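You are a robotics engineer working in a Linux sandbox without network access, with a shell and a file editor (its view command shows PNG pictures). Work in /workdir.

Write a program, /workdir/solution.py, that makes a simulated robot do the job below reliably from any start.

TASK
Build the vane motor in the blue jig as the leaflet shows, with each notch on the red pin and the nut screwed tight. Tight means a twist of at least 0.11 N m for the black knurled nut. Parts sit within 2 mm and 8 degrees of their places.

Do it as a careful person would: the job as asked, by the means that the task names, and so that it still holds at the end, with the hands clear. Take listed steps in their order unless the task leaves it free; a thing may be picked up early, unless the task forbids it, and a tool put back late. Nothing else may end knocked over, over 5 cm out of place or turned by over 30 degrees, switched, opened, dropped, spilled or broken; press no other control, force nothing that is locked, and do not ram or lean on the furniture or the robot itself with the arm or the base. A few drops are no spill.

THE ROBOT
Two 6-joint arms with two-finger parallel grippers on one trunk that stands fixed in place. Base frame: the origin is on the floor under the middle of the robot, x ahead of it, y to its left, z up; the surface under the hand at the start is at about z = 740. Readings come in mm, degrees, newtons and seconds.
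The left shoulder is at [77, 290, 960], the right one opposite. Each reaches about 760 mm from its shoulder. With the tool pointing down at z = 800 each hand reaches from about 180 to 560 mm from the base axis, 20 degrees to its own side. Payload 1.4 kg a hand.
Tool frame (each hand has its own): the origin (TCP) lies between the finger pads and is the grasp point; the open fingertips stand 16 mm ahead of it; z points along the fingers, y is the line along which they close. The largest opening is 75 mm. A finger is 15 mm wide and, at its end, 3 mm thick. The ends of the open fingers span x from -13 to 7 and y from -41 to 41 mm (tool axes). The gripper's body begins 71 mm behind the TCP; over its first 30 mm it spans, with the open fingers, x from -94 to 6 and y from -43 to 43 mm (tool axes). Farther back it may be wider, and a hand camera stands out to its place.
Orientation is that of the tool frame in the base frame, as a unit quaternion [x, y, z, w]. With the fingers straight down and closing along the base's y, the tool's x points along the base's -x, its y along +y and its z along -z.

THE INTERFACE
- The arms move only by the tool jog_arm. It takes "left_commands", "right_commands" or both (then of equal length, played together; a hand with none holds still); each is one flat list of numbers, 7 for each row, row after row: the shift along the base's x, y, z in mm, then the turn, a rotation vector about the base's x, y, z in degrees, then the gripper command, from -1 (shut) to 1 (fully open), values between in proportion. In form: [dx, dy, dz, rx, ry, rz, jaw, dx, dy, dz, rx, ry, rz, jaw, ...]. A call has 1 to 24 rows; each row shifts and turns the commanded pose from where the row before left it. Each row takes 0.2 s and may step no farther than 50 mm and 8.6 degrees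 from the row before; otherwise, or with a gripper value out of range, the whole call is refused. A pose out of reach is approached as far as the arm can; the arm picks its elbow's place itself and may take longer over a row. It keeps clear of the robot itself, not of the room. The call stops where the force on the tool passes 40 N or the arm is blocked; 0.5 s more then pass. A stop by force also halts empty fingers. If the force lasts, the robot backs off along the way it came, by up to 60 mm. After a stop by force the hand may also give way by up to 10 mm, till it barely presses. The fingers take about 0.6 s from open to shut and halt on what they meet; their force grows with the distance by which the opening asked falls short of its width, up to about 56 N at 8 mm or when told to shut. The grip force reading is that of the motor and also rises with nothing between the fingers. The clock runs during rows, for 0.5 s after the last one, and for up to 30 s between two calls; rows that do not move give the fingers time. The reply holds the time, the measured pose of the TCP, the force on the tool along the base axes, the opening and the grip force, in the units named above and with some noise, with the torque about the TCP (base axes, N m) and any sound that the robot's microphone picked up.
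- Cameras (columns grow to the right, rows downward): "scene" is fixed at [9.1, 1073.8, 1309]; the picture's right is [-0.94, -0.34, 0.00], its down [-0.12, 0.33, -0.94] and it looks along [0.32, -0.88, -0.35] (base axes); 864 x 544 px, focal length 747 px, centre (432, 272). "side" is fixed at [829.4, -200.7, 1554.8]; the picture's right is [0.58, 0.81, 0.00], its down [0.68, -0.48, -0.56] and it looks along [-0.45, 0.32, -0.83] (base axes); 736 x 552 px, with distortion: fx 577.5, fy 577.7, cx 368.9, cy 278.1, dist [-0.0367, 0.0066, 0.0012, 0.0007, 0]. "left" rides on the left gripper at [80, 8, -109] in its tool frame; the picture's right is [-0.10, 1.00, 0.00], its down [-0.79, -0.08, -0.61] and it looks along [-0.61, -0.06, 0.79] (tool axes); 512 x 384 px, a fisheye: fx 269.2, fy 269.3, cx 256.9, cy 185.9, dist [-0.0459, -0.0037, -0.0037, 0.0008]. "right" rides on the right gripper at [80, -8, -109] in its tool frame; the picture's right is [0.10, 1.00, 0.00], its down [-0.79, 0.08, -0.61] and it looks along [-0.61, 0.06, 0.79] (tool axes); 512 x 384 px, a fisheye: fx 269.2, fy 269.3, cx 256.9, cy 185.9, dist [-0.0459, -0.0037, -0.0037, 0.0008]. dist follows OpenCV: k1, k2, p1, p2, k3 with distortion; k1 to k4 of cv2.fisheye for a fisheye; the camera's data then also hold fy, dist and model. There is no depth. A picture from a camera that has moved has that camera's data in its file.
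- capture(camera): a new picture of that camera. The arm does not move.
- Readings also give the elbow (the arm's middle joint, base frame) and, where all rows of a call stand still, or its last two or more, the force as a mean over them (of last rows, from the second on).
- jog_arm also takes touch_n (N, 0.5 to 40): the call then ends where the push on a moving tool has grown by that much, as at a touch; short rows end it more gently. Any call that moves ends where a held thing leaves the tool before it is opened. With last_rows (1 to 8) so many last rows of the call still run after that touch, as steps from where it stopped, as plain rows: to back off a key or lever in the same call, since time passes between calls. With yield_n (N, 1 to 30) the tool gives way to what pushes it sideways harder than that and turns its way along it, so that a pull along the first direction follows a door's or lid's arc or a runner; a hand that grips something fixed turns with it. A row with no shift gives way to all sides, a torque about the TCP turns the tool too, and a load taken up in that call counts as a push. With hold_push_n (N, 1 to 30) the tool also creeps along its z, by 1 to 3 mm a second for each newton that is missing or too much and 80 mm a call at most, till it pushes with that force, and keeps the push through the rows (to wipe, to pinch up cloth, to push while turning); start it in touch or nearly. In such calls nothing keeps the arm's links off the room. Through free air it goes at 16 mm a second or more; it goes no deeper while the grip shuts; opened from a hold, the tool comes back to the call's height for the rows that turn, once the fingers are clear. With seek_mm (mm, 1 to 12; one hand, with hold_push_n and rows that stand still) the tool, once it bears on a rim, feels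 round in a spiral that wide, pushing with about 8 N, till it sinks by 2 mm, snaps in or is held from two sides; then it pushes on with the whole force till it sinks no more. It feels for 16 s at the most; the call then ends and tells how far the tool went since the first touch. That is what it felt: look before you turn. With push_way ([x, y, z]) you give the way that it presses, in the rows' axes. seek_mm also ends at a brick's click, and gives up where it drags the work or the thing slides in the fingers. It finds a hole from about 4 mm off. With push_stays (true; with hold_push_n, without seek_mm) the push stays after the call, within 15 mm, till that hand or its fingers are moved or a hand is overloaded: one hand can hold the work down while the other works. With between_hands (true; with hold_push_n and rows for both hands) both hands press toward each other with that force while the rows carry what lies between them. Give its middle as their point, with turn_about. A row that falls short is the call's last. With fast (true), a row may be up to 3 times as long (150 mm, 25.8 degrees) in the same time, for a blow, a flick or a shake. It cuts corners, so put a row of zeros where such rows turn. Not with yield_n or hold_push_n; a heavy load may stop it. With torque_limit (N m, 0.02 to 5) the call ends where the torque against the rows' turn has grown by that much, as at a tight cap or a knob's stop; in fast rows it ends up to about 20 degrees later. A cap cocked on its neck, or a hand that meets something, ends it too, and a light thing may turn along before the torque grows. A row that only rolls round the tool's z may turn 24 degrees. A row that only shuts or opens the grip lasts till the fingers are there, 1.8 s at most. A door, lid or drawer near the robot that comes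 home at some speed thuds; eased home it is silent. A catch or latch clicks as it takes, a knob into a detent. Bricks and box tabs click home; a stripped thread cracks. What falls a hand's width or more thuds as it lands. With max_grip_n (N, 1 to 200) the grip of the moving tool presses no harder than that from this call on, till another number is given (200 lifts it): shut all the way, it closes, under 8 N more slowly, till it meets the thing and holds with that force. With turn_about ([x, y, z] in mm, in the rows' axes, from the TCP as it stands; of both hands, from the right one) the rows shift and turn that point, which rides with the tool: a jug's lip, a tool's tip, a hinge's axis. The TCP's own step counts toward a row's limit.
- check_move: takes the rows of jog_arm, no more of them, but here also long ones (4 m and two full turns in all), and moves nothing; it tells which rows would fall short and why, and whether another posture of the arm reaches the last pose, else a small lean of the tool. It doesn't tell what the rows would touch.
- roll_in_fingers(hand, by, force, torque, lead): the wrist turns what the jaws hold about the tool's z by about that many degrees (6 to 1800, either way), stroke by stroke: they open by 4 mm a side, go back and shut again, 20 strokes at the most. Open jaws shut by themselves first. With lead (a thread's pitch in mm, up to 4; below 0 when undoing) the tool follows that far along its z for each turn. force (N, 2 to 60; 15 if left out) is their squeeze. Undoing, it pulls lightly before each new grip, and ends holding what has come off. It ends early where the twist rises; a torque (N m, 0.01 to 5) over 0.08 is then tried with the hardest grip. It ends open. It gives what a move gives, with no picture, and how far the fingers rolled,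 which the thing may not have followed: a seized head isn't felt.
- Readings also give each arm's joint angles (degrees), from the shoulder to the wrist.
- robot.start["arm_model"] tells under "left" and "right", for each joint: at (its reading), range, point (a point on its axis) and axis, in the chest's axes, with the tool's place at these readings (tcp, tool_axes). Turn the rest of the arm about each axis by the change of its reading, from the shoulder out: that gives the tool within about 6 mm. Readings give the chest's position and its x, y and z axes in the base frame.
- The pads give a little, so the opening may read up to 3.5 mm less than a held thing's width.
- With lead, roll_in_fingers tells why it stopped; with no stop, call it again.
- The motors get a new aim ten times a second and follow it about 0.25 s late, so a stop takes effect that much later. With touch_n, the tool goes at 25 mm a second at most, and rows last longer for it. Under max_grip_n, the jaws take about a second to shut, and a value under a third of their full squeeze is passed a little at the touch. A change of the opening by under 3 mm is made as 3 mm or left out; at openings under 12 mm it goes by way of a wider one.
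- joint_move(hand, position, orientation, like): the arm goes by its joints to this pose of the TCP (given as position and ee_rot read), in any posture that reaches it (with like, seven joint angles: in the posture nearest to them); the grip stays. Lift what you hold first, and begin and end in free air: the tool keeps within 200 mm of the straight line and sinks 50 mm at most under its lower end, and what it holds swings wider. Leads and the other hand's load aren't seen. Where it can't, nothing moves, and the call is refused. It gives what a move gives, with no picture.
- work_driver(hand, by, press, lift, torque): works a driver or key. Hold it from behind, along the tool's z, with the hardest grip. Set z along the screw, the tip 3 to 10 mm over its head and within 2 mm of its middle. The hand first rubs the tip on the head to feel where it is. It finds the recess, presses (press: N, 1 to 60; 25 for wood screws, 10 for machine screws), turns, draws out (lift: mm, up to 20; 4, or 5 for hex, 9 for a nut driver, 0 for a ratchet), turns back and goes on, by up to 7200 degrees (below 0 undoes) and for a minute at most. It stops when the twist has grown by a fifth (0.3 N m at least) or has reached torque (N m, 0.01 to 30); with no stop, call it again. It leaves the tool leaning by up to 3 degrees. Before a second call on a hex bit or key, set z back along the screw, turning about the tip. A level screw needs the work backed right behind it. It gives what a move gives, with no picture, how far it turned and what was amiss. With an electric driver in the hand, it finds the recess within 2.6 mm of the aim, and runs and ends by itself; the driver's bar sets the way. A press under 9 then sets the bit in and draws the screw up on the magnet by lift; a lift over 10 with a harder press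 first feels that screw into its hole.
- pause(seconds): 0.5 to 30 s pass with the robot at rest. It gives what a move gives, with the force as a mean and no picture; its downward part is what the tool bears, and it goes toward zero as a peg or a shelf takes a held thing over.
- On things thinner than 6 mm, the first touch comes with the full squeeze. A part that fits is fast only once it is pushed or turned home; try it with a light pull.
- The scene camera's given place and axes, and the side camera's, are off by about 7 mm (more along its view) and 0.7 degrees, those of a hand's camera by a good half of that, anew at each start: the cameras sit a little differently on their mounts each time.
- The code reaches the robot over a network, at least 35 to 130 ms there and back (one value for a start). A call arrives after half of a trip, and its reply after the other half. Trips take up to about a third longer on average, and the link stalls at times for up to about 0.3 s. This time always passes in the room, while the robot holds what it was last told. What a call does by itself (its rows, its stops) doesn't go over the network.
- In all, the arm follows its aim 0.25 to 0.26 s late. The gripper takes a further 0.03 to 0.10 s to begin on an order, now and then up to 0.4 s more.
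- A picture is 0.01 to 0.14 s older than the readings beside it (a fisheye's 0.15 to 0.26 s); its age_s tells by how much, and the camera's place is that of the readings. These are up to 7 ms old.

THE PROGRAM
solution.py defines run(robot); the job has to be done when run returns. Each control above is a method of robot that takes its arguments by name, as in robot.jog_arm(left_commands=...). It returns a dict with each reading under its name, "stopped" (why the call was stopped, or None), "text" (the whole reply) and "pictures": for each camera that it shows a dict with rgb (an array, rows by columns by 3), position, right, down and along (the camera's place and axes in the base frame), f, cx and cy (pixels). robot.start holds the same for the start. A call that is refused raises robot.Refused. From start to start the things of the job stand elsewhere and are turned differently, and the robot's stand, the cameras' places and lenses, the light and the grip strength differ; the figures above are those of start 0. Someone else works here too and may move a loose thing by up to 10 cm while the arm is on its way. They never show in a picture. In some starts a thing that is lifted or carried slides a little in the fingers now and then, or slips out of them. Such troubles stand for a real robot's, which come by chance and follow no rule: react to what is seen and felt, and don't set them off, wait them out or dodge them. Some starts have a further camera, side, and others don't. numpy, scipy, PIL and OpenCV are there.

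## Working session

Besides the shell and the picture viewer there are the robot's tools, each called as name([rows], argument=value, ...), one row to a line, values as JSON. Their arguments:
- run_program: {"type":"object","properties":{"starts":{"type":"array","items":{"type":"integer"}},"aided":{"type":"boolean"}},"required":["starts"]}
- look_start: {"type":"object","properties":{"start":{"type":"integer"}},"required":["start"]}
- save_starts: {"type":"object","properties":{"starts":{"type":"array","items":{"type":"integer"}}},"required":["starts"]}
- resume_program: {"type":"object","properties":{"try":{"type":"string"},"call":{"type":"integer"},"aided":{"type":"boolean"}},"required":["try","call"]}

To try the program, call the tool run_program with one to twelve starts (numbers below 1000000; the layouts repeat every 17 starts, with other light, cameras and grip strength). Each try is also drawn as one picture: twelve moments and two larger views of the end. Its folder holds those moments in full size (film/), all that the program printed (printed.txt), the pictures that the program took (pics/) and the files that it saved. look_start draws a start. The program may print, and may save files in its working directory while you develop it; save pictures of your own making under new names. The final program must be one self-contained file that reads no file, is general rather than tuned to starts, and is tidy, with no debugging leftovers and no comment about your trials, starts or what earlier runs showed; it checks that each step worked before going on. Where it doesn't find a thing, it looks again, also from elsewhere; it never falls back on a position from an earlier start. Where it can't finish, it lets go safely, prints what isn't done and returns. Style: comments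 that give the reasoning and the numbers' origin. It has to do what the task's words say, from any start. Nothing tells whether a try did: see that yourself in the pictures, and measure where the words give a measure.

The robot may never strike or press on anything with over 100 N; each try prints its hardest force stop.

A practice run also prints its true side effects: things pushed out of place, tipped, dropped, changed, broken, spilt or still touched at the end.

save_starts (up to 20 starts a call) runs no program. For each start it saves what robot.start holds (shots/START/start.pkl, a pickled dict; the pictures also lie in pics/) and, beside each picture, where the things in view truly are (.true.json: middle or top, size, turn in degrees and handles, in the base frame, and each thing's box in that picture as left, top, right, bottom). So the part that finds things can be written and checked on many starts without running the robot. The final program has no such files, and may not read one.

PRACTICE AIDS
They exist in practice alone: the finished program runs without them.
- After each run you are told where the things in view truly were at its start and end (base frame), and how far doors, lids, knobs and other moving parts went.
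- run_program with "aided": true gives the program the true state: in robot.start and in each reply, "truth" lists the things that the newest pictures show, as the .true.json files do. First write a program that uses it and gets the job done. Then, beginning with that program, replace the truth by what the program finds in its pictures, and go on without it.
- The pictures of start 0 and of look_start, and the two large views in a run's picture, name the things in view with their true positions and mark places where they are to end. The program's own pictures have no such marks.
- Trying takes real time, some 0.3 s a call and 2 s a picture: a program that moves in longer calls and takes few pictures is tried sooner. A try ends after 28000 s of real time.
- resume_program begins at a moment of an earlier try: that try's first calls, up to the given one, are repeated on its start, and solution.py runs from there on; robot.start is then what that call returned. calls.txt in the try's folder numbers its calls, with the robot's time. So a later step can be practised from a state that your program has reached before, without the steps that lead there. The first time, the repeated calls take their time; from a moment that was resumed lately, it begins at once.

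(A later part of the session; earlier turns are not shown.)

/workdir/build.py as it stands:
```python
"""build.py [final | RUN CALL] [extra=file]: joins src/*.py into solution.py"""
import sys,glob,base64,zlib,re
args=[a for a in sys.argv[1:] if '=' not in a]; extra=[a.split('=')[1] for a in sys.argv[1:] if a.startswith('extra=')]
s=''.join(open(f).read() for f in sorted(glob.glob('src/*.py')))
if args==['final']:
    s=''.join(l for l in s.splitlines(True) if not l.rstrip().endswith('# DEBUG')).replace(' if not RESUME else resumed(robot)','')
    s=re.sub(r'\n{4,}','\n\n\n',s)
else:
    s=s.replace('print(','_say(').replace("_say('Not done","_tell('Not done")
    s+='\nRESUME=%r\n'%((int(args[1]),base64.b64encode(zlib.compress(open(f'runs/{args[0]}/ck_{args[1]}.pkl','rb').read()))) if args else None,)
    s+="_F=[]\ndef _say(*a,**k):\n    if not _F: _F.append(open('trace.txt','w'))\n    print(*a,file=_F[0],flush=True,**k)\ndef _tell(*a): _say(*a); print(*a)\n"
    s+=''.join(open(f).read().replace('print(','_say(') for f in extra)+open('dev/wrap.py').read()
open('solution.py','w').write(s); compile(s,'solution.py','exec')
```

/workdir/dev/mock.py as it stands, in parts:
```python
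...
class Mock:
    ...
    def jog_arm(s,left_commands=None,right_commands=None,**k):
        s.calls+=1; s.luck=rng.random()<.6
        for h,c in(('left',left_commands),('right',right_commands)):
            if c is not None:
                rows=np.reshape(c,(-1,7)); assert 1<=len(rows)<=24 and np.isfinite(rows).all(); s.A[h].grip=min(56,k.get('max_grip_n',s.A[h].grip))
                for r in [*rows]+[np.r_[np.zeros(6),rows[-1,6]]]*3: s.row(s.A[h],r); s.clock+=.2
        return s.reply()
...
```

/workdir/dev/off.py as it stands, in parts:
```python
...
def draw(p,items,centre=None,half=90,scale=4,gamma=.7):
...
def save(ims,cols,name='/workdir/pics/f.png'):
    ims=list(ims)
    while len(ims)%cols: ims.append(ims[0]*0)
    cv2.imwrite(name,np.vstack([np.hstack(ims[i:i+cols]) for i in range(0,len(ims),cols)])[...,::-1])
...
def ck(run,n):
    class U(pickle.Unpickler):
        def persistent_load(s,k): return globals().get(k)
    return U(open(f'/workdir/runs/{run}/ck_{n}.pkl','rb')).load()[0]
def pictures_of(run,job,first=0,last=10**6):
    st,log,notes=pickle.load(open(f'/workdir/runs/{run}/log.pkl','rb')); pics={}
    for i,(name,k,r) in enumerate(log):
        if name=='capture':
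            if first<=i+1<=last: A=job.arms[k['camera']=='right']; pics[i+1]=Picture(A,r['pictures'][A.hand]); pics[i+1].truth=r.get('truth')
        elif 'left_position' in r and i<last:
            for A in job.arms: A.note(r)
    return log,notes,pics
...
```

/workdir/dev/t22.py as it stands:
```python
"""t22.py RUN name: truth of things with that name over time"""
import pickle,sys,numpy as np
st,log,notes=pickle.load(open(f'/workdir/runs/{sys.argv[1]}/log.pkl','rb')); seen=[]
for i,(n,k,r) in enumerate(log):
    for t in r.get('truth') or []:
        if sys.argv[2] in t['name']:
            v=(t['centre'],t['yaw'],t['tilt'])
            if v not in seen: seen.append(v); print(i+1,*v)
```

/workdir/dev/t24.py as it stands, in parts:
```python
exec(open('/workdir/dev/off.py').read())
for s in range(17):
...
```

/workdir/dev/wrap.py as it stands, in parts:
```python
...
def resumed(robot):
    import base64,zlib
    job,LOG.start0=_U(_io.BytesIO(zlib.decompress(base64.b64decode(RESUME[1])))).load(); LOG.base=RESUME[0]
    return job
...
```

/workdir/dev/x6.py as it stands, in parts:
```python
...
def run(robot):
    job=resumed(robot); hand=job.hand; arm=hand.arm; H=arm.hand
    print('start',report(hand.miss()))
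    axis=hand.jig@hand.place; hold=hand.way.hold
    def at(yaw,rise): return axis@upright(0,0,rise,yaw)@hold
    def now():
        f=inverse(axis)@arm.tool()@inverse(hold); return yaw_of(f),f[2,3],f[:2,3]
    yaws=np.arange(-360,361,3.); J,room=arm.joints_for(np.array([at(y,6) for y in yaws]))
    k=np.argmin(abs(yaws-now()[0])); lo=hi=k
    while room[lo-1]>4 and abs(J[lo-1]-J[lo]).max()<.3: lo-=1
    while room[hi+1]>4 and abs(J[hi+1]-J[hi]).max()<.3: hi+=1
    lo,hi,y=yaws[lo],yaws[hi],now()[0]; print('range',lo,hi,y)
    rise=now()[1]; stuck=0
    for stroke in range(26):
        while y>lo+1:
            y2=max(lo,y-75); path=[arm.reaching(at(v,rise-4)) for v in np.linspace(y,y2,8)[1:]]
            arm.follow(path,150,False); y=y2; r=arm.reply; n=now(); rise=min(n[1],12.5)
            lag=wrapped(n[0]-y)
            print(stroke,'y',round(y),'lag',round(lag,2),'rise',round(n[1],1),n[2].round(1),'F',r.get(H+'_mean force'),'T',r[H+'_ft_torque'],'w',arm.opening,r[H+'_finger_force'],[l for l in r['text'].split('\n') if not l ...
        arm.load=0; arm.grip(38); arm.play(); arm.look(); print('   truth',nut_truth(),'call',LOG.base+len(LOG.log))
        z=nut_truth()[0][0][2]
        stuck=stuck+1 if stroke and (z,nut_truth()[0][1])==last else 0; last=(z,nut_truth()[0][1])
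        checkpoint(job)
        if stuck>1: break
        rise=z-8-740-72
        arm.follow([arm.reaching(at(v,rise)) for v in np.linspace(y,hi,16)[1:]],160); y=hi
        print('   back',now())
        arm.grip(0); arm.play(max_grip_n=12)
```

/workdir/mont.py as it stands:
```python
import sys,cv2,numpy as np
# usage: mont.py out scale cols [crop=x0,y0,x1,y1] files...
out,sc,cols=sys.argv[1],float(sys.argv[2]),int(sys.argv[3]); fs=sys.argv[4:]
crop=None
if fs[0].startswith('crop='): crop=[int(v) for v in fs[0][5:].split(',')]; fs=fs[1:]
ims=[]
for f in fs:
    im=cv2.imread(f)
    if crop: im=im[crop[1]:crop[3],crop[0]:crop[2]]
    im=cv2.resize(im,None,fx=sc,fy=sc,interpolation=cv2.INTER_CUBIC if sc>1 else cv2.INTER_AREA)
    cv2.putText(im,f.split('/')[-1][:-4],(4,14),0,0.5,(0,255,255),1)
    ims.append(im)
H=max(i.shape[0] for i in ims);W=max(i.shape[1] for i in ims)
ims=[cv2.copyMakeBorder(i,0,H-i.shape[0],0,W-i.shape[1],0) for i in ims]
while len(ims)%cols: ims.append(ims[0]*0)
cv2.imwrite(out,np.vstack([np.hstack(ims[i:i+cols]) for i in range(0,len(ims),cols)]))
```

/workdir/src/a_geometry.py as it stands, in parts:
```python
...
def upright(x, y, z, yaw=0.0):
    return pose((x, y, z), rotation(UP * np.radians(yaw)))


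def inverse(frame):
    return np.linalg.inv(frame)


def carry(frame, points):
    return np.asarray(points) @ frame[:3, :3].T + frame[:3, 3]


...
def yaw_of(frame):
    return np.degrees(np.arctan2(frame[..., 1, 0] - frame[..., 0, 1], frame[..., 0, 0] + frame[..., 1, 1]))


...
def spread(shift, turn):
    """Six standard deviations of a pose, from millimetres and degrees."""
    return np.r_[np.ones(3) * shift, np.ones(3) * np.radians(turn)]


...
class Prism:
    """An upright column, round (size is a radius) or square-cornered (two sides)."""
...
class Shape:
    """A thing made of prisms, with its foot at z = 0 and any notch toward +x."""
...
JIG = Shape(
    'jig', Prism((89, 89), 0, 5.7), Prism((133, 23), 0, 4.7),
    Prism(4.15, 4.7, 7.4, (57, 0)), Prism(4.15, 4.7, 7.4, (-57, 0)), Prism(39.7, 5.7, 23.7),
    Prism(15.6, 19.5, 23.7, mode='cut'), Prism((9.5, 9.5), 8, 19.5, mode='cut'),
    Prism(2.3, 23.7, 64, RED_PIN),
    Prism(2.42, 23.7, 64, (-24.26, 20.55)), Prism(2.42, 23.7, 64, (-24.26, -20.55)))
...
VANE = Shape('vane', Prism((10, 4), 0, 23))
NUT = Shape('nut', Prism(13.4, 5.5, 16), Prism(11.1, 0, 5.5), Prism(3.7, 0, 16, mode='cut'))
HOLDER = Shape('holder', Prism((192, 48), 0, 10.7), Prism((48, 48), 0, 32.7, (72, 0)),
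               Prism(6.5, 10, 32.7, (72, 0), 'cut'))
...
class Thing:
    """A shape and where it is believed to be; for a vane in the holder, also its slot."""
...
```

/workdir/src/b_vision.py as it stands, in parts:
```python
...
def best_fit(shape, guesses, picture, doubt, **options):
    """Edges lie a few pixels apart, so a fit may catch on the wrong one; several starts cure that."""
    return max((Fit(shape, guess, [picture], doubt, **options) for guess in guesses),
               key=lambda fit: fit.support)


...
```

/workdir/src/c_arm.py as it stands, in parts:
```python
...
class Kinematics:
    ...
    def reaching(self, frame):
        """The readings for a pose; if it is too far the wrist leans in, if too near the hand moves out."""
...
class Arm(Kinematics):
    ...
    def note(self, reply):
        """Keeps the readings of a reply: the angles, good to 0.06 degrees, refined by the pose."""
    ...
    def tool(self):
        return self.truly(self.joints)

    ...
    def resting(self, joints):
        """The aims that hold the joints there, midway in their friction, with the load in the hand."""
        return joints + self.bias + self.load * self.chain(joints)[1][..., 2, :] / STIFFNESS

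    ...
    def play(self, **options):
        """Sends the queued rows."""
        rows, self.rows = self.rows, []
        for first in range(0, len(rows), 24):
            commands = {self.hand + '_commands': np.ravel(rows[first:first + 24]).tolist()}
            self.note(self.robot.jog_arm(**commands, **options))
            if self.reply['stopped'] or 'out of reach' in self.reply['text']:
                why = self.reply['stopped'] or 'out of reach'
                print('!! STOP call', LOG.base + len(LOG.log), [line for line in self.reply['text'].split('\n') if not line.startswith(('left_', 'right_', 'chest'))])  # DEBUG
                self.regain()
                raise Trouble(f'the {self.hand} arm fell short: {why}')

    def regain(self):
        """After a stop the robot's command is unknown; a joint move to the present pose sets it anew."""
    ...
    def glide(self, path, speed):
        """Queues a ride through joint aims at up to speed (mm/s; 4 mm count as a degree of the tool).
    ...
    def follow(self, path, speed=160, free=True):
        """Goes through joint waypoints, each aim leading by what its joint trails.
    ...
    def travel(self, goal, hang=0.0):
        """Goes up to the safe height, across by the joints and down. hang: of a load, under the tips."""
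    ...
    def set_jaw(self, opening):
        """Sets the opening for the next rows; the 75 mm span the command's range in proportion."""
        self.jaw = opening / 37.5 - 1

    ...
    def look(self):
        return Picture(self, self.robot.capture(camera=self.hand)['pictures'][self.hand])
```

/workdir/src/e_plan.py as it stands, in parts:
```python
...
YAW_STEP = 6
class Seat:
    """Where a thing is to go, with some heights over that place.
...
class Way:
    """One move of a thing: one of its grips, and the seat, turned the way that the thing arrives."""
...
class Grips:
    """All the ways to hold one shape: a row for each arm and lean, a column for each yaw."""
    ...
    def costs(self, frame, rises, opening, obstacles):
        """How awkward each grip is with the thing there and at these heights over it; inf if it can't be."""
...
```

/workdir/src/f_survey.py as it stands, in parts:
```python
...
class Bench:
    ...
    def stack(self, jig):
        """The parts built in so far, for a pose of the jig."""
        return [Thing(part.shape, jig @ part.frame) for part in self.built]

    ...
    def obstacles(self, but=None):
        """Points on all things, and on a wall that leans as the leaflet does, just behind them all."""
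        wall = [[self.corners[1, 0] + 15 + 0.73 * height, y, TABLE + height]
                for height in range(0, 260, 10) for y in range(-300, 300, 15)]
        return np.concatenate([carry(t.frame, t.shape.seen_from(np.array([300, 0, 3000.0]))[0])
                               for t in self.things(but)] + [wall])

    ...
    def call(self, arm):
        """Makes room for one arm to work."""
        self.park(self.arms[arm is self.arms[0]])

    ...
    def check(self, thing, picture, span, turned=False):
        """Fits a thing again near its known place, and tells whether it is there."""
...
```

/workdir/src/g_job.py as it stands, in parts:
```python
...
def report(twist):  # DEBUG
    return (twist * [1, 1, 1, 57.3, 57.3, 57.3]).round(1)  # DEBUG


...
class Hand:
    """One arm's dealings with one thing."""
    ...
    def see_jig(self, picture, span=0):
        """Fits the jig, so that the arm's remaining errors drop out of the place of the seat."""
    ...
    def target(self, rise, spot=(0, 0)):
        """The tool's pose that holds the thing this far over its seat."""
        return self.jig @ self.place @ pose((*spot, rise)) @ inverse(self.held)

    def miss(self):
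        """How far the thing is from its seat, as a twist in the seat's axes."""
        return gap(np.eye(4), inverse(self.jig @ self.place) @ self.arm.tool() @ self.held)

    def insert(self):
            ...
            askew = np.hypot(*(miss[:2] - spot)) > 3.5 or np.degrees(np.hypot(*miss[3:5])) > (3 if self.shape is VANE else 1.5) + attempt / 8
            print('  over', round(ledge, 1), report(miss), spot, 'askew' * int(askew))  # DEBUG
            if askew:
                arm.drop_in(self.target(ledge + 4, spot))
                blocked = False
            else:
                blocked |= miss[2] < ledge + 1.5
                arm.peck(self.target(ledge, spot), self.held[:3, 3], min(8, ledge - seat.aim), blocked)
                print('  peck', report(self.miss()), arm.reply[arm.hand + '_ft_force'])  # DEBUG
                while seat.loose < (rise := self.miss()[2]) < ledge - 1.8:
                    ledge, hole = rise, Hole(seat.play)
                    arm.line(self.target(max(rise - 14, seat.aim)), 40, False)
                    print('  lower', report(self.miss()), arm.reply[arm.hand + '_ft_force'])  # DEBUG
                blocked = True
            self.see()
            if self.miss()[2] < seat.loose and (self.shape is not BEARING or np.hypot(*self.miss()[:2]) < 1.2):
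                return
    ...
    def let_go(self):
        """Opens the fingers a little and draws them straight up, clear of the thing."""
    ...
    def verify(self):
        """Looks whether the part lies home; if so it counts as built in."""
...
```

```bash
cd /workdir && cat > dev/x7.py <<'E'

def nut_truth():
    return [(t['centre'][2],t['yaw']) for t in LOG.log[-1][2].get('truth',[]) if 'nut' in t['name'] or 'rotor' in t['name']]
def run(robot):
    job=resumed(robot); bench=job.bench
    job.hand.place=upright(0,0,79,yaw_of(job.hand.place)); job.hand.let_go(); job.hand.verify()
    nut=bench.built.pop(); frame=bench.calibration.jig@upright(0,0,72); grips=Grips(job.arms,NUT)
    usable=grips.costs(frame,(0,8),50,bench.obstacles())<2.5; usable[0]=False
    runs=np.array([[np.argmin(np.roll(row[::-1],k+1)) for k in range(len(row))] for row in usable])
    grip=np.unravel_index(runs.argmax(),runs.shape); sweep=(runs.max()-2)*YAW_STEP
    hand=Hand(bench,Way(0,Thing(NUT,frame),grips,grip,Seat(frame))); arm=hand.arm; H=arm.hand
    print(H,grips.kinds[grip[0]][1],sweep)
    def arc(a,b,rise): return [arm.reaching(hand.jig@upright(0,0,72+rise,-v)@hand.way.hold) for v in np.linspace(a,b,int(abs(a-b)/10)+2)[1:]]
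    def turn(a,b,rise,speed,**o):
        path=np.array([arm.joints,*arc(a,b,rise)]); lead=arm.trail*np.tanh(3*np.diff(path,axis=0)/arm.trail)
        arm.glide(arm.resting(path[1:])+lead,speed); rows,arm.rows=arm.rows,[]
        for k in range(0,len(rows),24):
            arm.note(robot.jog_arm(**{H+'_commands':np.ravel(rows[k:k+24]).tolist()},**o)); r=arm.reply
            at=-yaw_of(inverse(hand.jig)@arm.tool()@hand.held)%360
            print('    at',round(at,1),b,hand.miss()[:3].round(1),'F',r[H+'_ft_force'],'T',r[H+'_ft_torque'][2],arm.opening,r[H+'_finger_force'],r['stopped'],[l for l in r['text'].split('\n') if not l.startswith(('left','right','chest','clock','stopped'))])
            if r['stopped']: arm.aim=arm.joints.copy(); return at,True
        return at,False
    rise=7; bench.call(arm); arm.set_jaw(50); arm.travel(hand.target(rise)); tight=0
    for stroke in range(20):
        p=arm.look(); truth=nut_truth(); hand.see_jig(p)
        fit=best_fit(NUT,[hand.jig@upright(0,0,72+rise+d) for d in(-2,0,2)],p,spread([.4,.4,3],.3))
        print(stroke,'call',LOG.base+len(LOG.log),'nut',fit.count,round(fit.support,2),round((inverse(hand.jig)@fit.frame)[2,3]-72,1),truth,'hand',report(hand.miss()))
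        if tight>4: break
        arm.grip(0); arm.play(max_grip_n=(30,30,30,200,200)[tight])
        rise=max(0,rise-sweep/360*1.25)
        at,stop=turn(0,sweep if not tight else 40,rise-1,160 if not tight else 20,torque_limit=(.15,.2,.3,.45,1.5)[tight])
        tight+=tight>0 or stop
        arm.grip(50); arm.play(); arm.regain(); arm.follow(arc(at,0,rise))
E
python3 build.py 021_start5 230 extra=dev/x7.py
```

```text
(no output)
```

resume_program(try="021_start5", call=230, aided=true)

```text
start 5: the program ran to its end; ended at 752 s after 113 calls; force stops 0; side effects: none; picture: runs/024_start5/film.png
truly, at the start (base frame, mm): ball bearing middle [287.0, -116.0, 744.0], turned -13.0 degrees; bronze end plate middle [238.0, 113.0, 745.0], turned -105.0 degrees; ball bearing middle [279.0, -53.0, 744.0], turned 36.0 degrees; bronze end plate middle [324.0, 98.0, 745.0], turned 91.0 degrees; dark motor cylinder middle [466.0, 198.0, 752.0], turned 36.0 degrees; slotted rotor middle [460.0, -118.0, 778.0], turned -125.0 degrees; fibre vane middle [454.0, -11.0, 755.0], turned -76.0 degrees; fibre vane middle [421.0, -20.0, 755.0], turned -76.0 degrees; fibre vane middle [389.0, -28.0, 755.0], turned -76.0 degrees; fibre vane middle [356.0, -36.0, 755.0], turned -76.0 degrees; black knurled nut middle [421.0, -213.0, 748.0], turned -34.0 degrees; nylon parts holder middle [433.0, -17.0, 756.0], turned 104.0 degrees; fine P400 sanding disc middle [490.0, 373.0, 761.0], turned 115.0 degrees; leaflet middle [651.0, -18.0, 873.0], turned -89.0 degrees
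truly, at the end (base frame, mm): ball bearing middle [400.0, 100.0, 807.0], turned 82.0 degrees; bronze end plate middle [400.0, 100.0, 769.0], turned -93.0 degrees; bronze end plate middle [400.0, 100.0, 803.0], turned -89.0 degrees; dark motor cylinder middle [400.0, 100.0, 786.0], turned -90.0 degrees; slotted rotor middle [400.0, 100.0, 786.0], turned -94.0 degrees; black knurled nut middle [400.0, 100.0, 819.0], turned 54.0 degrees; nylon parts holder middle [432.0, -17.0, 756.0], turned 104.0 degrees; leaflet middle [651.0, -18.0, 873.0], turned -89.0 degrees; yellow-taped bundle middle [85.0, -480.0, 758.0], turned -179.0 degrees; fine P400 sanding disc middle [490.0, 373.0, 761.0], turned 115.0 degrees; red-taped bundle middle [15.0, -480.0, 758.0], turned -180.0 degrees; medium P240 sanding disc middle [635.0, 369.0, 761.0], turned 95.0 degrees; blue-taped bundle middle [-55.0, -480.0, 758.0], turned 179.0 degrees
calls 113 cpu 5
```

```bash
cd /workdir && sed -E 's/np.float64//g; s/ +/ /g; s/array//g' runs/024_start5/trace.txt | grep -v '^ jig' | head -110 | cut -c1-260
```

```text
 placed 99 0.68 [ 0.1 -0.1 -0.9 -1.1 -1.5 0. ] [([400.0, 100.0, 827.0], 57.0, 0)]
left 0 234
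0 call 237 nut 109 0.66 6.7 [(827.0, 57.0)] hand [ 2.9 0.2 5.7 0.7 -0. -0.2]
 at 178.4 234 [-1.9 -1.2 6.7] F [4.7, -4.0, 1.6] T 0.09 25.9 26.7 None []
 at 233.9 234 [1.4 0. 6. ] F [3.3, -3.1, -0.1] T 0.04 25.9 26.8 None []
1 call 245 nut 102 0.7 6.0 [(826.0, -176.0)] hand [-0.6 -0.1 4.8 0.7 -0.1 -0. ]
 at 178.1 234 [ 1.3 -1.5 5.8] F [7.2, -3.1, 0.3] T 0.1 25.7 26.4 None []
 at 233.6 234 [ 3. -2.4 4.5] F [1.6, -1.6, 0.5] T 0.06 25.7 26.7 None []
2 call 253 nut 104 0.71 5.5 [(825.0, -49.0)] hand [-0.3 -0.9 4.9 -0.1 0.5 -0.2]
 at 178.2 234 [ 2.5 -1.4 5.8] F [4.0, -3.0, 0.5] T 0.11 25.4 27.0 None []
 at 233.5 234 [ 3.3 -3.5 5.1] F [2.4, -2.0, 0.1] T 0.03 25.4 26.8 None []
3 call 261 nut 101 0.68 5.1 [(824.0, 80.0)] hand [-0.1 0.2 4.1 0.2 0.1 -0.3]
 at 178.3 234 [ 2.9 -1.6 5.1] F [3.5, -0.5, 0.3] T 0.05 25.4 30.1 None []
 at 233.2 234 [ 3.6 -4.2 4.4] F [3.2, -2.8, -0.5] T 0.08 25.4 30.6 None []
4 call 269 nut 102 0.64 3.9 [(823.0, -155.0)] hand [ 1.2 -0.1 3.2 -0.5 -0.2 -0. ]
 at 178.3 234 [ 1.4 -1.3 4.5] F [5.7, -3.3, 0.8] T 0.09 25.7 30.0 None []
 at 233.5 234 [ 2.8 -2.2 3.4] F [1.3, 0.9, 0.0] T 0.04 25.7 30.5 None []
5 call 277 nut 101 0.64 3.1 [(823.0, -29.0)] hand [-0.6 -0. 3.1 0.3 -0.1 0.2]
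 at 178.1 234 [ 3.1 -1.4 4.4] F [5.2, -3.8, 1.7] T 0.07 25.9 26.4 None []
 at 233.3 234 [ 3.6 -3.6 3.1] F [2.7, -2.0, 1.6] T 0.06 25.9 25.9 None []
6 call 285 nut 100 0.67 2.2 [(822.0, 98.0)] hand [-0.8 0.2 1.5 -0.3 0.1 0.1]
 at 178.1 234 [ 3.7 -1.5 2.4] F [6.6, -3.9, 0.4] T 0.06 25.7 26.4 None []
 at 233.4 234 [ 4.2 -4.4 1.2] F [-0.3, -0.3, 0.2] T 0.05 25.4 26.0 None []
7 call 293 nut 102 0.67 2.0 [(821.0, -133.0)] hand [ 1. 1.3 0.1 -0. 0.2 -0. ]
 at 177.8 234 [ 2.5 -1.3 1.7] F [6.6, -2.2, 1.0] T 0.09 25.4 27.8 None []
 at 232.9 234 [ 3.4 -3.1 0.7] F [2.7, -2.2, 0.1] T 0.06 25.4 27.6 None []
8 call 301 nut 102 0.64 1.8 [(786.0, -93.0), (820.0, -6.0)] hand [-0.9 -0.9 0.8 -0.2 0.4 -0.5]
 at 178.2 234 [ 5.1 -1.8 1.8] F [6.5, -3.5, 0.8] T 0.11 25.9 26.3 None []
 at 232.9 234 [ 4.3 -4.7 0.8] F [3.2, -1.8, 0.4] T 0.04 25.9 26.0 None []
9 call 309 nut 101 0.68 -0.0 [(786.0, -93.0), (819.0, 120.0)] hand [-0.4 -0. -0.3 0.3 -0.7 -0. ]
 at 61.8 234 [0.6 0.5 0.5] F [3.8, -0.2, 1.1] T -0.08 25.7 30.0 stopped in row 10 (left hand): the torque grew by the amount asked; the commanded pose is now the measured one []
10 call 315 nut 105 0.75 0.0 [(786.0, -93.0), (819.0, 62.0)] hand [ 0.8 0.9 -0.1 0.1 0.3 -0.1]
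 at 22.2 40 [ 3.2 -1.1 -1.2] F [-4.4, 1.5, 0.3] T 0.23 25.2 27.2 None []
 at 38.5 40 [ 1.6 -0.3 -1.1] F [-2.2, 1.4, 0.6] T 0.25 25.9 30.1 None []
11 call 322 nut 100 0.64 -0.4 [(786.0, -94.0), (819.0, 54.0)] hand [-1.4 0.7 0. -0.1 -0.1 0. ]
 at 22.2 40 [ 2.1 -0.9 -0.8] F [-3.3, 1.9, 0.5] T 0.26 25.2 27.3 None []
 at 38.3 40 [ 0.7 -0. -0.9] F [-3.9, 2.6, 0.3] T 0.26 25.9 30.3 None []
12 call 329 nut 101 0.6 -0.5 [(786.0, -94.0), (819.0, 54.0)] hand [-0.2 0.4 -0.5 0.1 -0.3 -0.2]
 at 21.8 40 [ 2.7 -1.3 -1.2] F [-5.4, 2.0, 0.1] T 0.31 25.0 47.7 None []
 at 37.4 40 [ 1.4 -0.8 -1.2] F [-3.0, 2.2, 1.5] T 0.41 25.7 50.9 None []
13 call 336 nut 101 0.62 0.1 [(786.0, -94.0), (819.0, 54.0)] hand [-0.5 0.5 0.1 0.3 -0. -0. ]
 at 21.5 40 [ 2.2 -1.1 -0.5] F [-3.5, 0.7, 1.1] T 0.31 25.0 50.9 None []
 at 37.3 40 [ 1.4 -1. -0.4] F [-3.5, 2.3, 1.7] T 0.44 25.7 50.9 None []
14 call 343 nut 106 0.7 0.7 [(786.0, -94.0), (819.0, 54.0)] hand [ 0.1 1.1 -0.3 -0.2 0.6 -0.1]
```

```bash
cd /workdir
F='s/ +/ /g; s/\[ /[/g'; awk '/^== vane call 110/,/^== vane call 166/' runs/021_start0/trace.txt | sed -E "$F" | awk 'NR<16 || /peck|placed/ || (/rotor/ && NR%3==0)' | cut -c1-120;  awk '/^== bearing call 233/,/^== bearing call 299/' runs/021_start0/trace.txt | sed -E "$F" | awk 'NR<24 || /peck|placed|lower/' | cut -c1-120
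```

```text
== vane call 110 left (8, 6) cost 1.8 at [438. -36.] to [508. 100. 774.] yaws [-102, 0]
 check holder 674 0.75 [2.8 -6.5 2.3 -0.6 0.7 -0.7] z 742.3
 check holder 693 0.75 [-6.6 2.7 -0.7 -0.2 -0.1 0.5] z 741.6
 at [0.9 -0.5 0.1] [0.1 0.2 -0.1]
 gripped 2.7 55.7
 check holder 672 0.69 [2.9 -3.2 -0.2 -1.3 -0.1 -0.2] z 741.5
 held 20 0.6 [-2.2 -0.1 -0. 0.1 0. 0.1] total [-4.7 -0.1 -3.3 -0. 0. 0.2]
 held 27 0.5 [1.8 -0.1 -0.1 -0.1 -0. -0.1] total [-0.7 -0.1 -3.4 -0.2 -0. -0. ]
 jig 394 0.84 [-0.3 -0.2 0.8 -0. -0. -0.1] tilt 0.06
 rotor 169 0.81 [0. -0.2 -0.1 0. 0. 0.1]
 over 23.3 [1.7 2.3 25.8 0.1 -0.2 -0.6] [0. 0.] 
 peck [0.8 -0.2 19.8 -0.9 -0. -0.1] [-6.3, 2.7, 0.9]
 lower [-0.5 -0.9 20.7 0.1 -0. 0.1] [6.4, -2.9, 0.9]
 held 22 0.78 [2.1 -1. -0.1 -0.2 -0. -0.4] total [-0.4 -1. -3.4 -0.3 -0.1 -0.3]
 jig 386 0.88 [0.6 0.1 -0.1 0. 0. 0.1] tilt 0.04
 peck [-0.1 0.9 19.5 0.4 0. -0. ] [-3.4, 1.6, 0.8]
 rotor 163 0.81 [-0.1 0.1 -0.1 -0. -0. -0. ]
 peck [0.3 0.1 20.7 0.5 0.2 0. ] [-2.5, 0.8, 1.6]
 peck [0.4 1.7 20.8 0.9 0.3 -0. ] [-2.4, 1.0, 1.2]
 peck [-0.3 1.6 22.9 0.8 0.8 -0.1] [1.1, -0.8, 0.6]
 rotor 168 0.8 [0. -0. -0. -0. 0. -0.1]
 peck [-0.8 -0.6 21.3 0.7 0.7 0.1] [-1.6, -0.4, 1.6]
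 peck [-0.6 -0.3 20.8 0.8 0.7 -0. ] [-0.2, -0.8, 2.2]
 peck [1.7 -0.8 20.6 0.5 0.3 -0. ] [-5.4, 2.6, 0.5]
 rotor 164 0.84 [-0.1 -0. -0.1 -0. 0. -0.1]
 peck [-1.6 0.3 20.4 0.5 0.9 -0.2] [-4.8, 2.4, 0.5]
 peck [0.1 -0.7 20.6 0.4 0.6 0.1] [-5.6, 2.5, 1.1]
 peck [-0.7 1.3 21.2 1.3 0.7 0.1] [0.0, 0.4, 0.8]
 rotor 173 0.83 [0.1 -0.1 -0.1 0. -0. 0.1]
 peck [1.8 1.3 20.6 1. 0.5 -0.1] [-5.9, 2.1, 0.9]
 peck [0. -1.9 20.3 0.3 1.1 -0. ] [-4.8, 2.1, 1.8]
 peck [-0.9 1.9 21.1 1.4 1.2 -0.1] [-6.1, 2.6, 0.8]
 rotor 173 0.83 [0. -0.1 -0.1 0. 0. 0.2]
 peck [0.8 1.2 22.2 1.1 1. -0. ] [-1.7, 0.5, 1.5]
 peck [-0.1 -1.5 20.7 0.6 1.7 -0. ] [-1.6, 0.3, 1.5]
 peck [1.4 0.4 20.5 1.2 1.8 -0. ] [-4.9, 2.7, 1.9]
 rotor 158 0.82 [-0. -0. -0. -0. -0. -0.2]
 peck [-1.7 0.7 20.4 1.6 2.6 0.1] [-4.6, 2.3, 1.2]
 peck [-0.6 -1.4 20.6 1.2 2.6 -0.1] [-5.7, 2.7, 1.4]
 peck [1.2 2. 20.8 2. 2.5 -0.1] [-5.8, 2.5, 1.5]
 rotor 157 0.81 [-0. -0. -0. -0. -0. 0.2]
 peck [-1.6 -0.8 19.1 1.4 3.2 -0.1] [-4.5, 2.5, 1.2]
 placed 0 0.0 [0. 0. 0. 0. 0. 0.] [([515.0, 100.0, 785.0], 0.0, 0)]
== bearing call 233 right (30, 3.5) cost 3.1 at [496. -143.] to [493. 100. 804.] yaws [-48, 42]
 check holder 353 0.97 [-0.8 -0.7 -0.7 0.3 0.2 -0.1] z 738.8
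 check nut 73 0.94 [-1.3 -0.5 -0.1 -0. -0. -0. ] z 739.9
 check bearing 222 0.89 [-0.3 2. -2.7 0. 0. -0. ] z 737.3
 check bearing 214 0.73 [1.3 -0.4 -0.3 -0.1 0.1 0. ] z 737.0
 at [0.5 -0.6 0.3] [-0.1 0.3 0.1]
 gripped 26.7 56.1
 held 167 0.74 [-2. 0.1 0.1 0.1 0.2 -0.3] total [-1.6 0.1 0.6 -0.1 0.1 -0. ]
 held 166 0.92 [-0.3 0. -0.5 0. -1.2 -0.1] total [-1.9 0.1 0.1 -0.1 -1.2 -0.1]
 jig 333 0.9 [-1.3 2.1 0.3 0.3 0. 0.2] tilt 0.32
 held 166 0.9 [0.1 0. -0.2 -0. 0.2 0.1] total [-1.8 0.1 -0.1 -0.1 -1. 0. ]
 jig 347 0.86 [-0.5 0.9 -0.2 0.1 -0.1 0.1] tilt 0.45
 over 6.5 [1.4 -1.6 13.1 0.1 -0.1 0. ] [0. 0.] 
 peck [-0.9 -1.7 4.8 0.8 0.6 -0.2] [-8.6, -6.8, 0.7]
 held 169 0.87 [0. -0. -0.3 0. -1.6 -0. ] total [-1.7 0.1 -0.4 -0.1 -2.6 -0. ]
 jig 380 0.89 [1.1 -1.6 -0.5 -0. -0. -0.3] tilt 0.42
 over 6.5 [0.5 -0.5 5.6 -0.4 -0.5 0.1] [-0.25 0.25] 
 peck [0.2 -0.6 5.9 -0.3 -0.3 -0. ] [-4.4, -3.6, 1.2]
 held 169 0.87 [0. 0. -0.1 -0. -0.2 0. ] total [-1.7 0.1 -0.5 -0.1 -2.8 0. ]
 jig 386 0.88 [0.1 -0.2 0.3 -0.1 0. 0. ] tilt 0.36
 over 6.5 [0.2 -0.4 5.6 -0.5 -0.6 -0.1] [-0.25 0.5 ] 
 peck [0.8 -1.1 5.2 -0.8 -0.8 0. ] [-3.3, -2.1, 1.7]
 held 169 0.87 [0.1 -0. -0.2 -0. -0.3 0.1] total [-1.6 0.1 -0.7 -0.2 -3.1 0.1]
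 peck [0.1 -0.4 5.6 -1.1 -1.1 -0. ] [1.1, 0.3, 3.2]
 peck [1.4 -2.4 2.4 -0.6 -1.1 0.1] [-6.1, -5.8, 0.4]
 peck [0.7 -1.3 1.4 0.2 -0.4 0.1] [-8.3, -7.9, 0.3]
 peck [0.5 -0.5 5.6 -0.2 -0.8 0.2] [-2.4, -2.4, 1.8]
 peck [0.2 0.4 5.7 -0.6 -1.3 0.3] [3.0, 2.6, 3.9]
 peck [1.1 -1. 3.1 -1.3 -1.7 0.2] [2.1, 3.0, 3.5]
 lower [2.7 -0.4 2.7 -1. -1.3 0.2] [-4.9, -5.5, 0.9]
 peck [1.2 -2.1 2.9 -1.4 -1.9 -0.1] [2.5, 2.5, 4.3]
 peck [2.1 -2.7 3.3 -1.7 -2. 0.1] [0.9, 0.8, 3.5]
 peck [2.1 -2.1 2.4 2.6 1.5 0.2] [-2.5, -2.3, 2.2]
 peck [2.1 -3. 3.2 2.7 1.4 0. ] [-1.2, -1.4, 2.6]
 peck [0.9 0.1 5.8 3.1 1.6 0.1] [-1.9, -1.5, 2.8]
 peck [1.9 -1.5 3. 2.3 0.9 0.1] [-2.6, -2.4, 1.7]
 peck [1.1 -2.3 3.7 1.9 0.7 -0. ] [-4.4, -3.2, 1.6]
 peck [0.4 -1.6 6.3 2. 0.9 0. ] [-1.0, 0.6, 2.7]
 peck [-0.3 0.6 5.4 2.1 0.6 0.1] [-1.9, -2.3, 2.6]
 peck [-0.5 -1. 5.1 0.7 0. 0.1] [-2.7, -1.9, 2.9]
 peck [1.5 0.3 5.6 0.2 -0.8 0. ] [-1.2, -1.0, 2.2]
 peck [-0.2 -0.9 4.7 0. -1.1 -0. ] [-1.9, -0.5, 1.5]
```

```bash
cd /workdir && cat > dev/t25.py <<'E'
"""t25.py RUN CK call..: crops round the tips with jig and held model"""
exec(open('/workdir/dev/off.py').read())
run=sys.argv[1]; job=ck(run,int(sys.argv[2])); calls=[int(c) for c in sys.argv[3:]]; log,notes,pics=pictures_of(run,job,min(calls),max(calls)+3); h=job.hand
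ims=[]
for c in calls:
    c=min(k for k in pics if k>=c); p=pics[c]; N=[n for n in notes if n[1]==c and n[0] in('held','jig')]; items=[]
    for n in N:
        if n[0]=='held': items.append((h.shape,p.camera@n[4 if h.shape is VANE else 3]))
        else:
            J=p.camera@n[3]; items.append((JIG,J,job.bench.stack(J)))
            if job.bench.built: t=job.bench.stack(J)[2 if h.shape is VANE else -1]; items.append((t.shape,t.frame))
    im=draw(p,items,carry(p.tool,[0,0,22]),64,4); cv2.putText(im,str(c),(5,20),0,.7,(255,255,0),2); ims.append(im)
    print(c,[(t['name'][:8],t['centre'],t['yaw'],t['tilt']) for t in p.truth or [] if t['name'].split()[-1] in h.shape.name and t['centre'][2]>770])
save(ims,3)
E
python3 dev/t25.py 021_start0 117 119 121 127; cp pics/f.png pics/g.png; python3 dev/t25.py 021_start0 241 243 247 255; python3 mont.py pics/f.png 1 1 pics/g.png pics/f.png
```

```text
243 [('ball bea', [500.0, 95.0, 836.0], 39.0, 1)]
247 [('ball bea', [498.0, 98.0, 815.0], 39.0, 0)]
255 [('ball bea', [500.0, 100.0, 812.0], 39.0, 1)]Traceback (most recent call last):
  File "/workdir/dev/t25.py", line 3, in <module>
    run=sys.argv[1]; job=ck(run,int(sys.argv[2])); calls=[int(c) for c in sys.argv[3:]]; log,notes,pics=pictures_of(run,job,min(calls),max(calls)+3); h=job.hand
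                         ~~^^^^^^^^^^^^^^^^^^^^^^
  File "<string>", line 31, in ck
FileNotFoundError: [Errno 2] No such file or directory: '/workdir/runs/021_start0/ck_117.pkl'
```

View /workdir/pics/f.png

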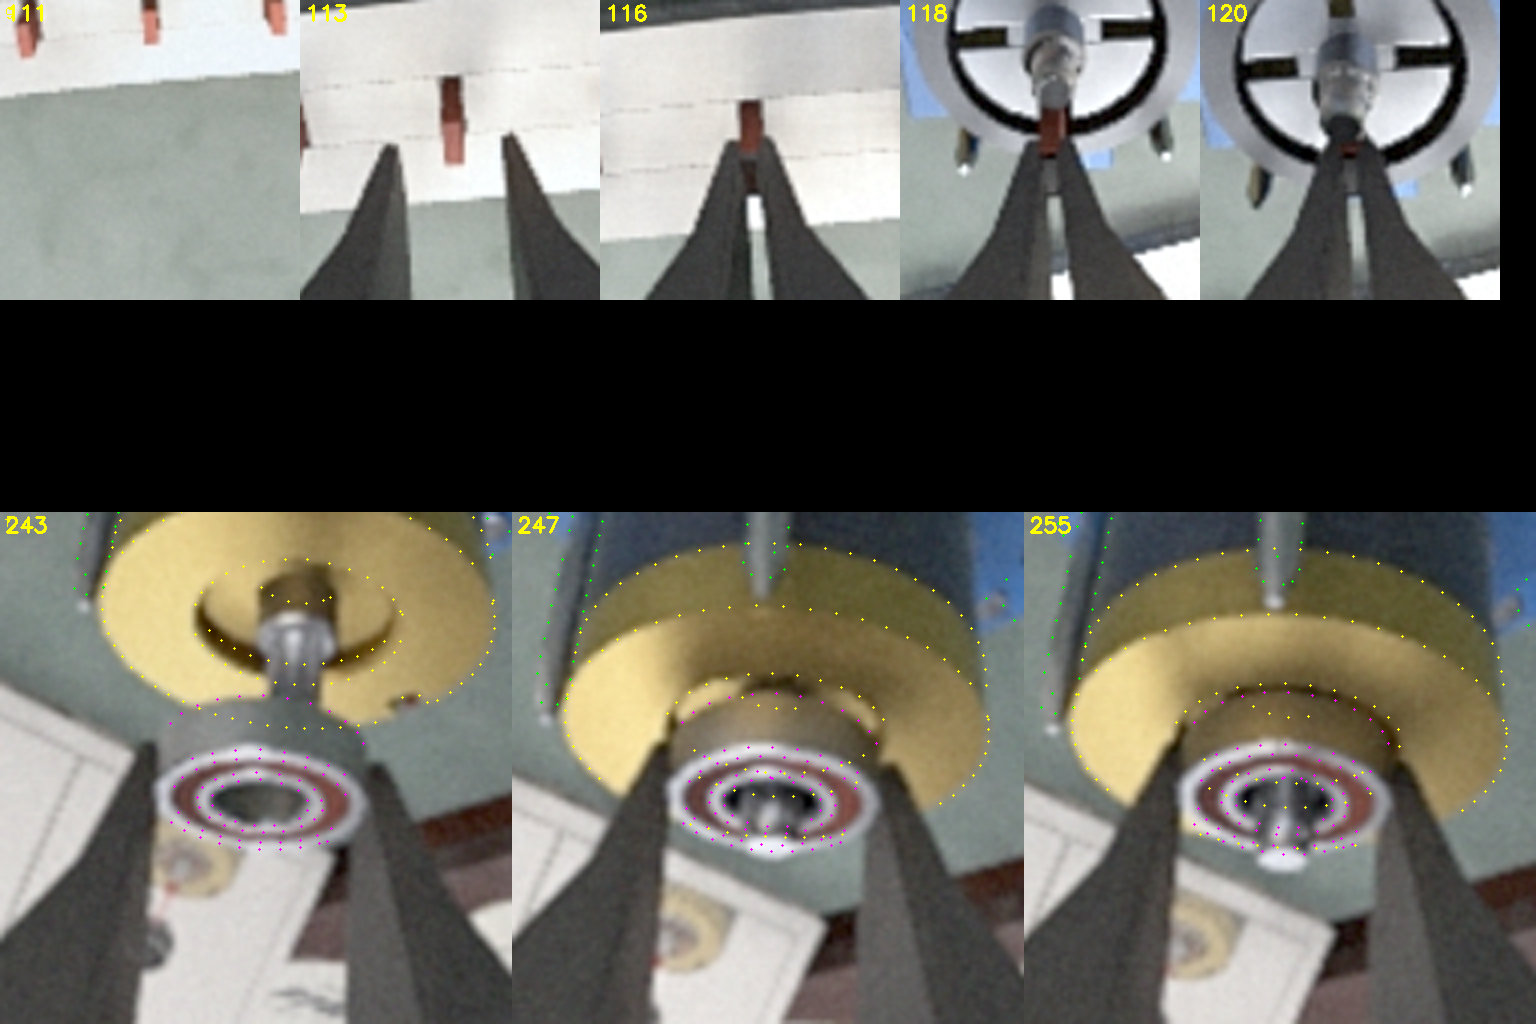

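```bash
cd /workdir && cat > dev/t26.py <<'E'
exec(open('/workdir/dev/off.py').read())
run='021_start0'; job=ck(run,110); log,notes,pics=pictures_of(run,job,111,118); b=job.bench; ims=[]
v=[t for t in b.loose if t.slot is not None]; shape=Shape('holder', *HOLDER.prisms, *(Prism((4, 10), 4, 27, (x.slot, 0)) for x in v))
for (c,p),span in zip(pics.items(),(16,5,4)):
    b.check(b.holder,p,span,span==16); print(c,[t['centre'] for t in p.truth if 'holder' in t['name']])
    ims.append(draw(p,[(shape,b.holder.frame)],scale=3)[150:700,200:1300])
save(ims,1)
E
python3 dev/t26.py; python3 dev/t22.py 021_start0 'parts holder'
```

```text
   check holder 674 0.75 [ 2.8 -6.5  2.3 -0.6  0.7 -0.7] z 742.3
113 [[522.0, -52.0, 756.0]]
   check holder 693 0.75 [-6.6  2.7 -0.7 -0.2 -0.1  0.5] z 741.6
115 [[522.0, -52.0, 756.0]]
   check holder 672 0.69 [ 2.9 -3.2 -0.2 -1.3 -0.1 -0.2] z 741.5
118 [[520.0, -51.0, 756.0]]
1 [522.0, -52.0, 756.0] 78.0 0
117 [520.0, -51.0, 756.0] 78.0 0
190 [519.0, -51.0, 756.0] 78.0 0
```

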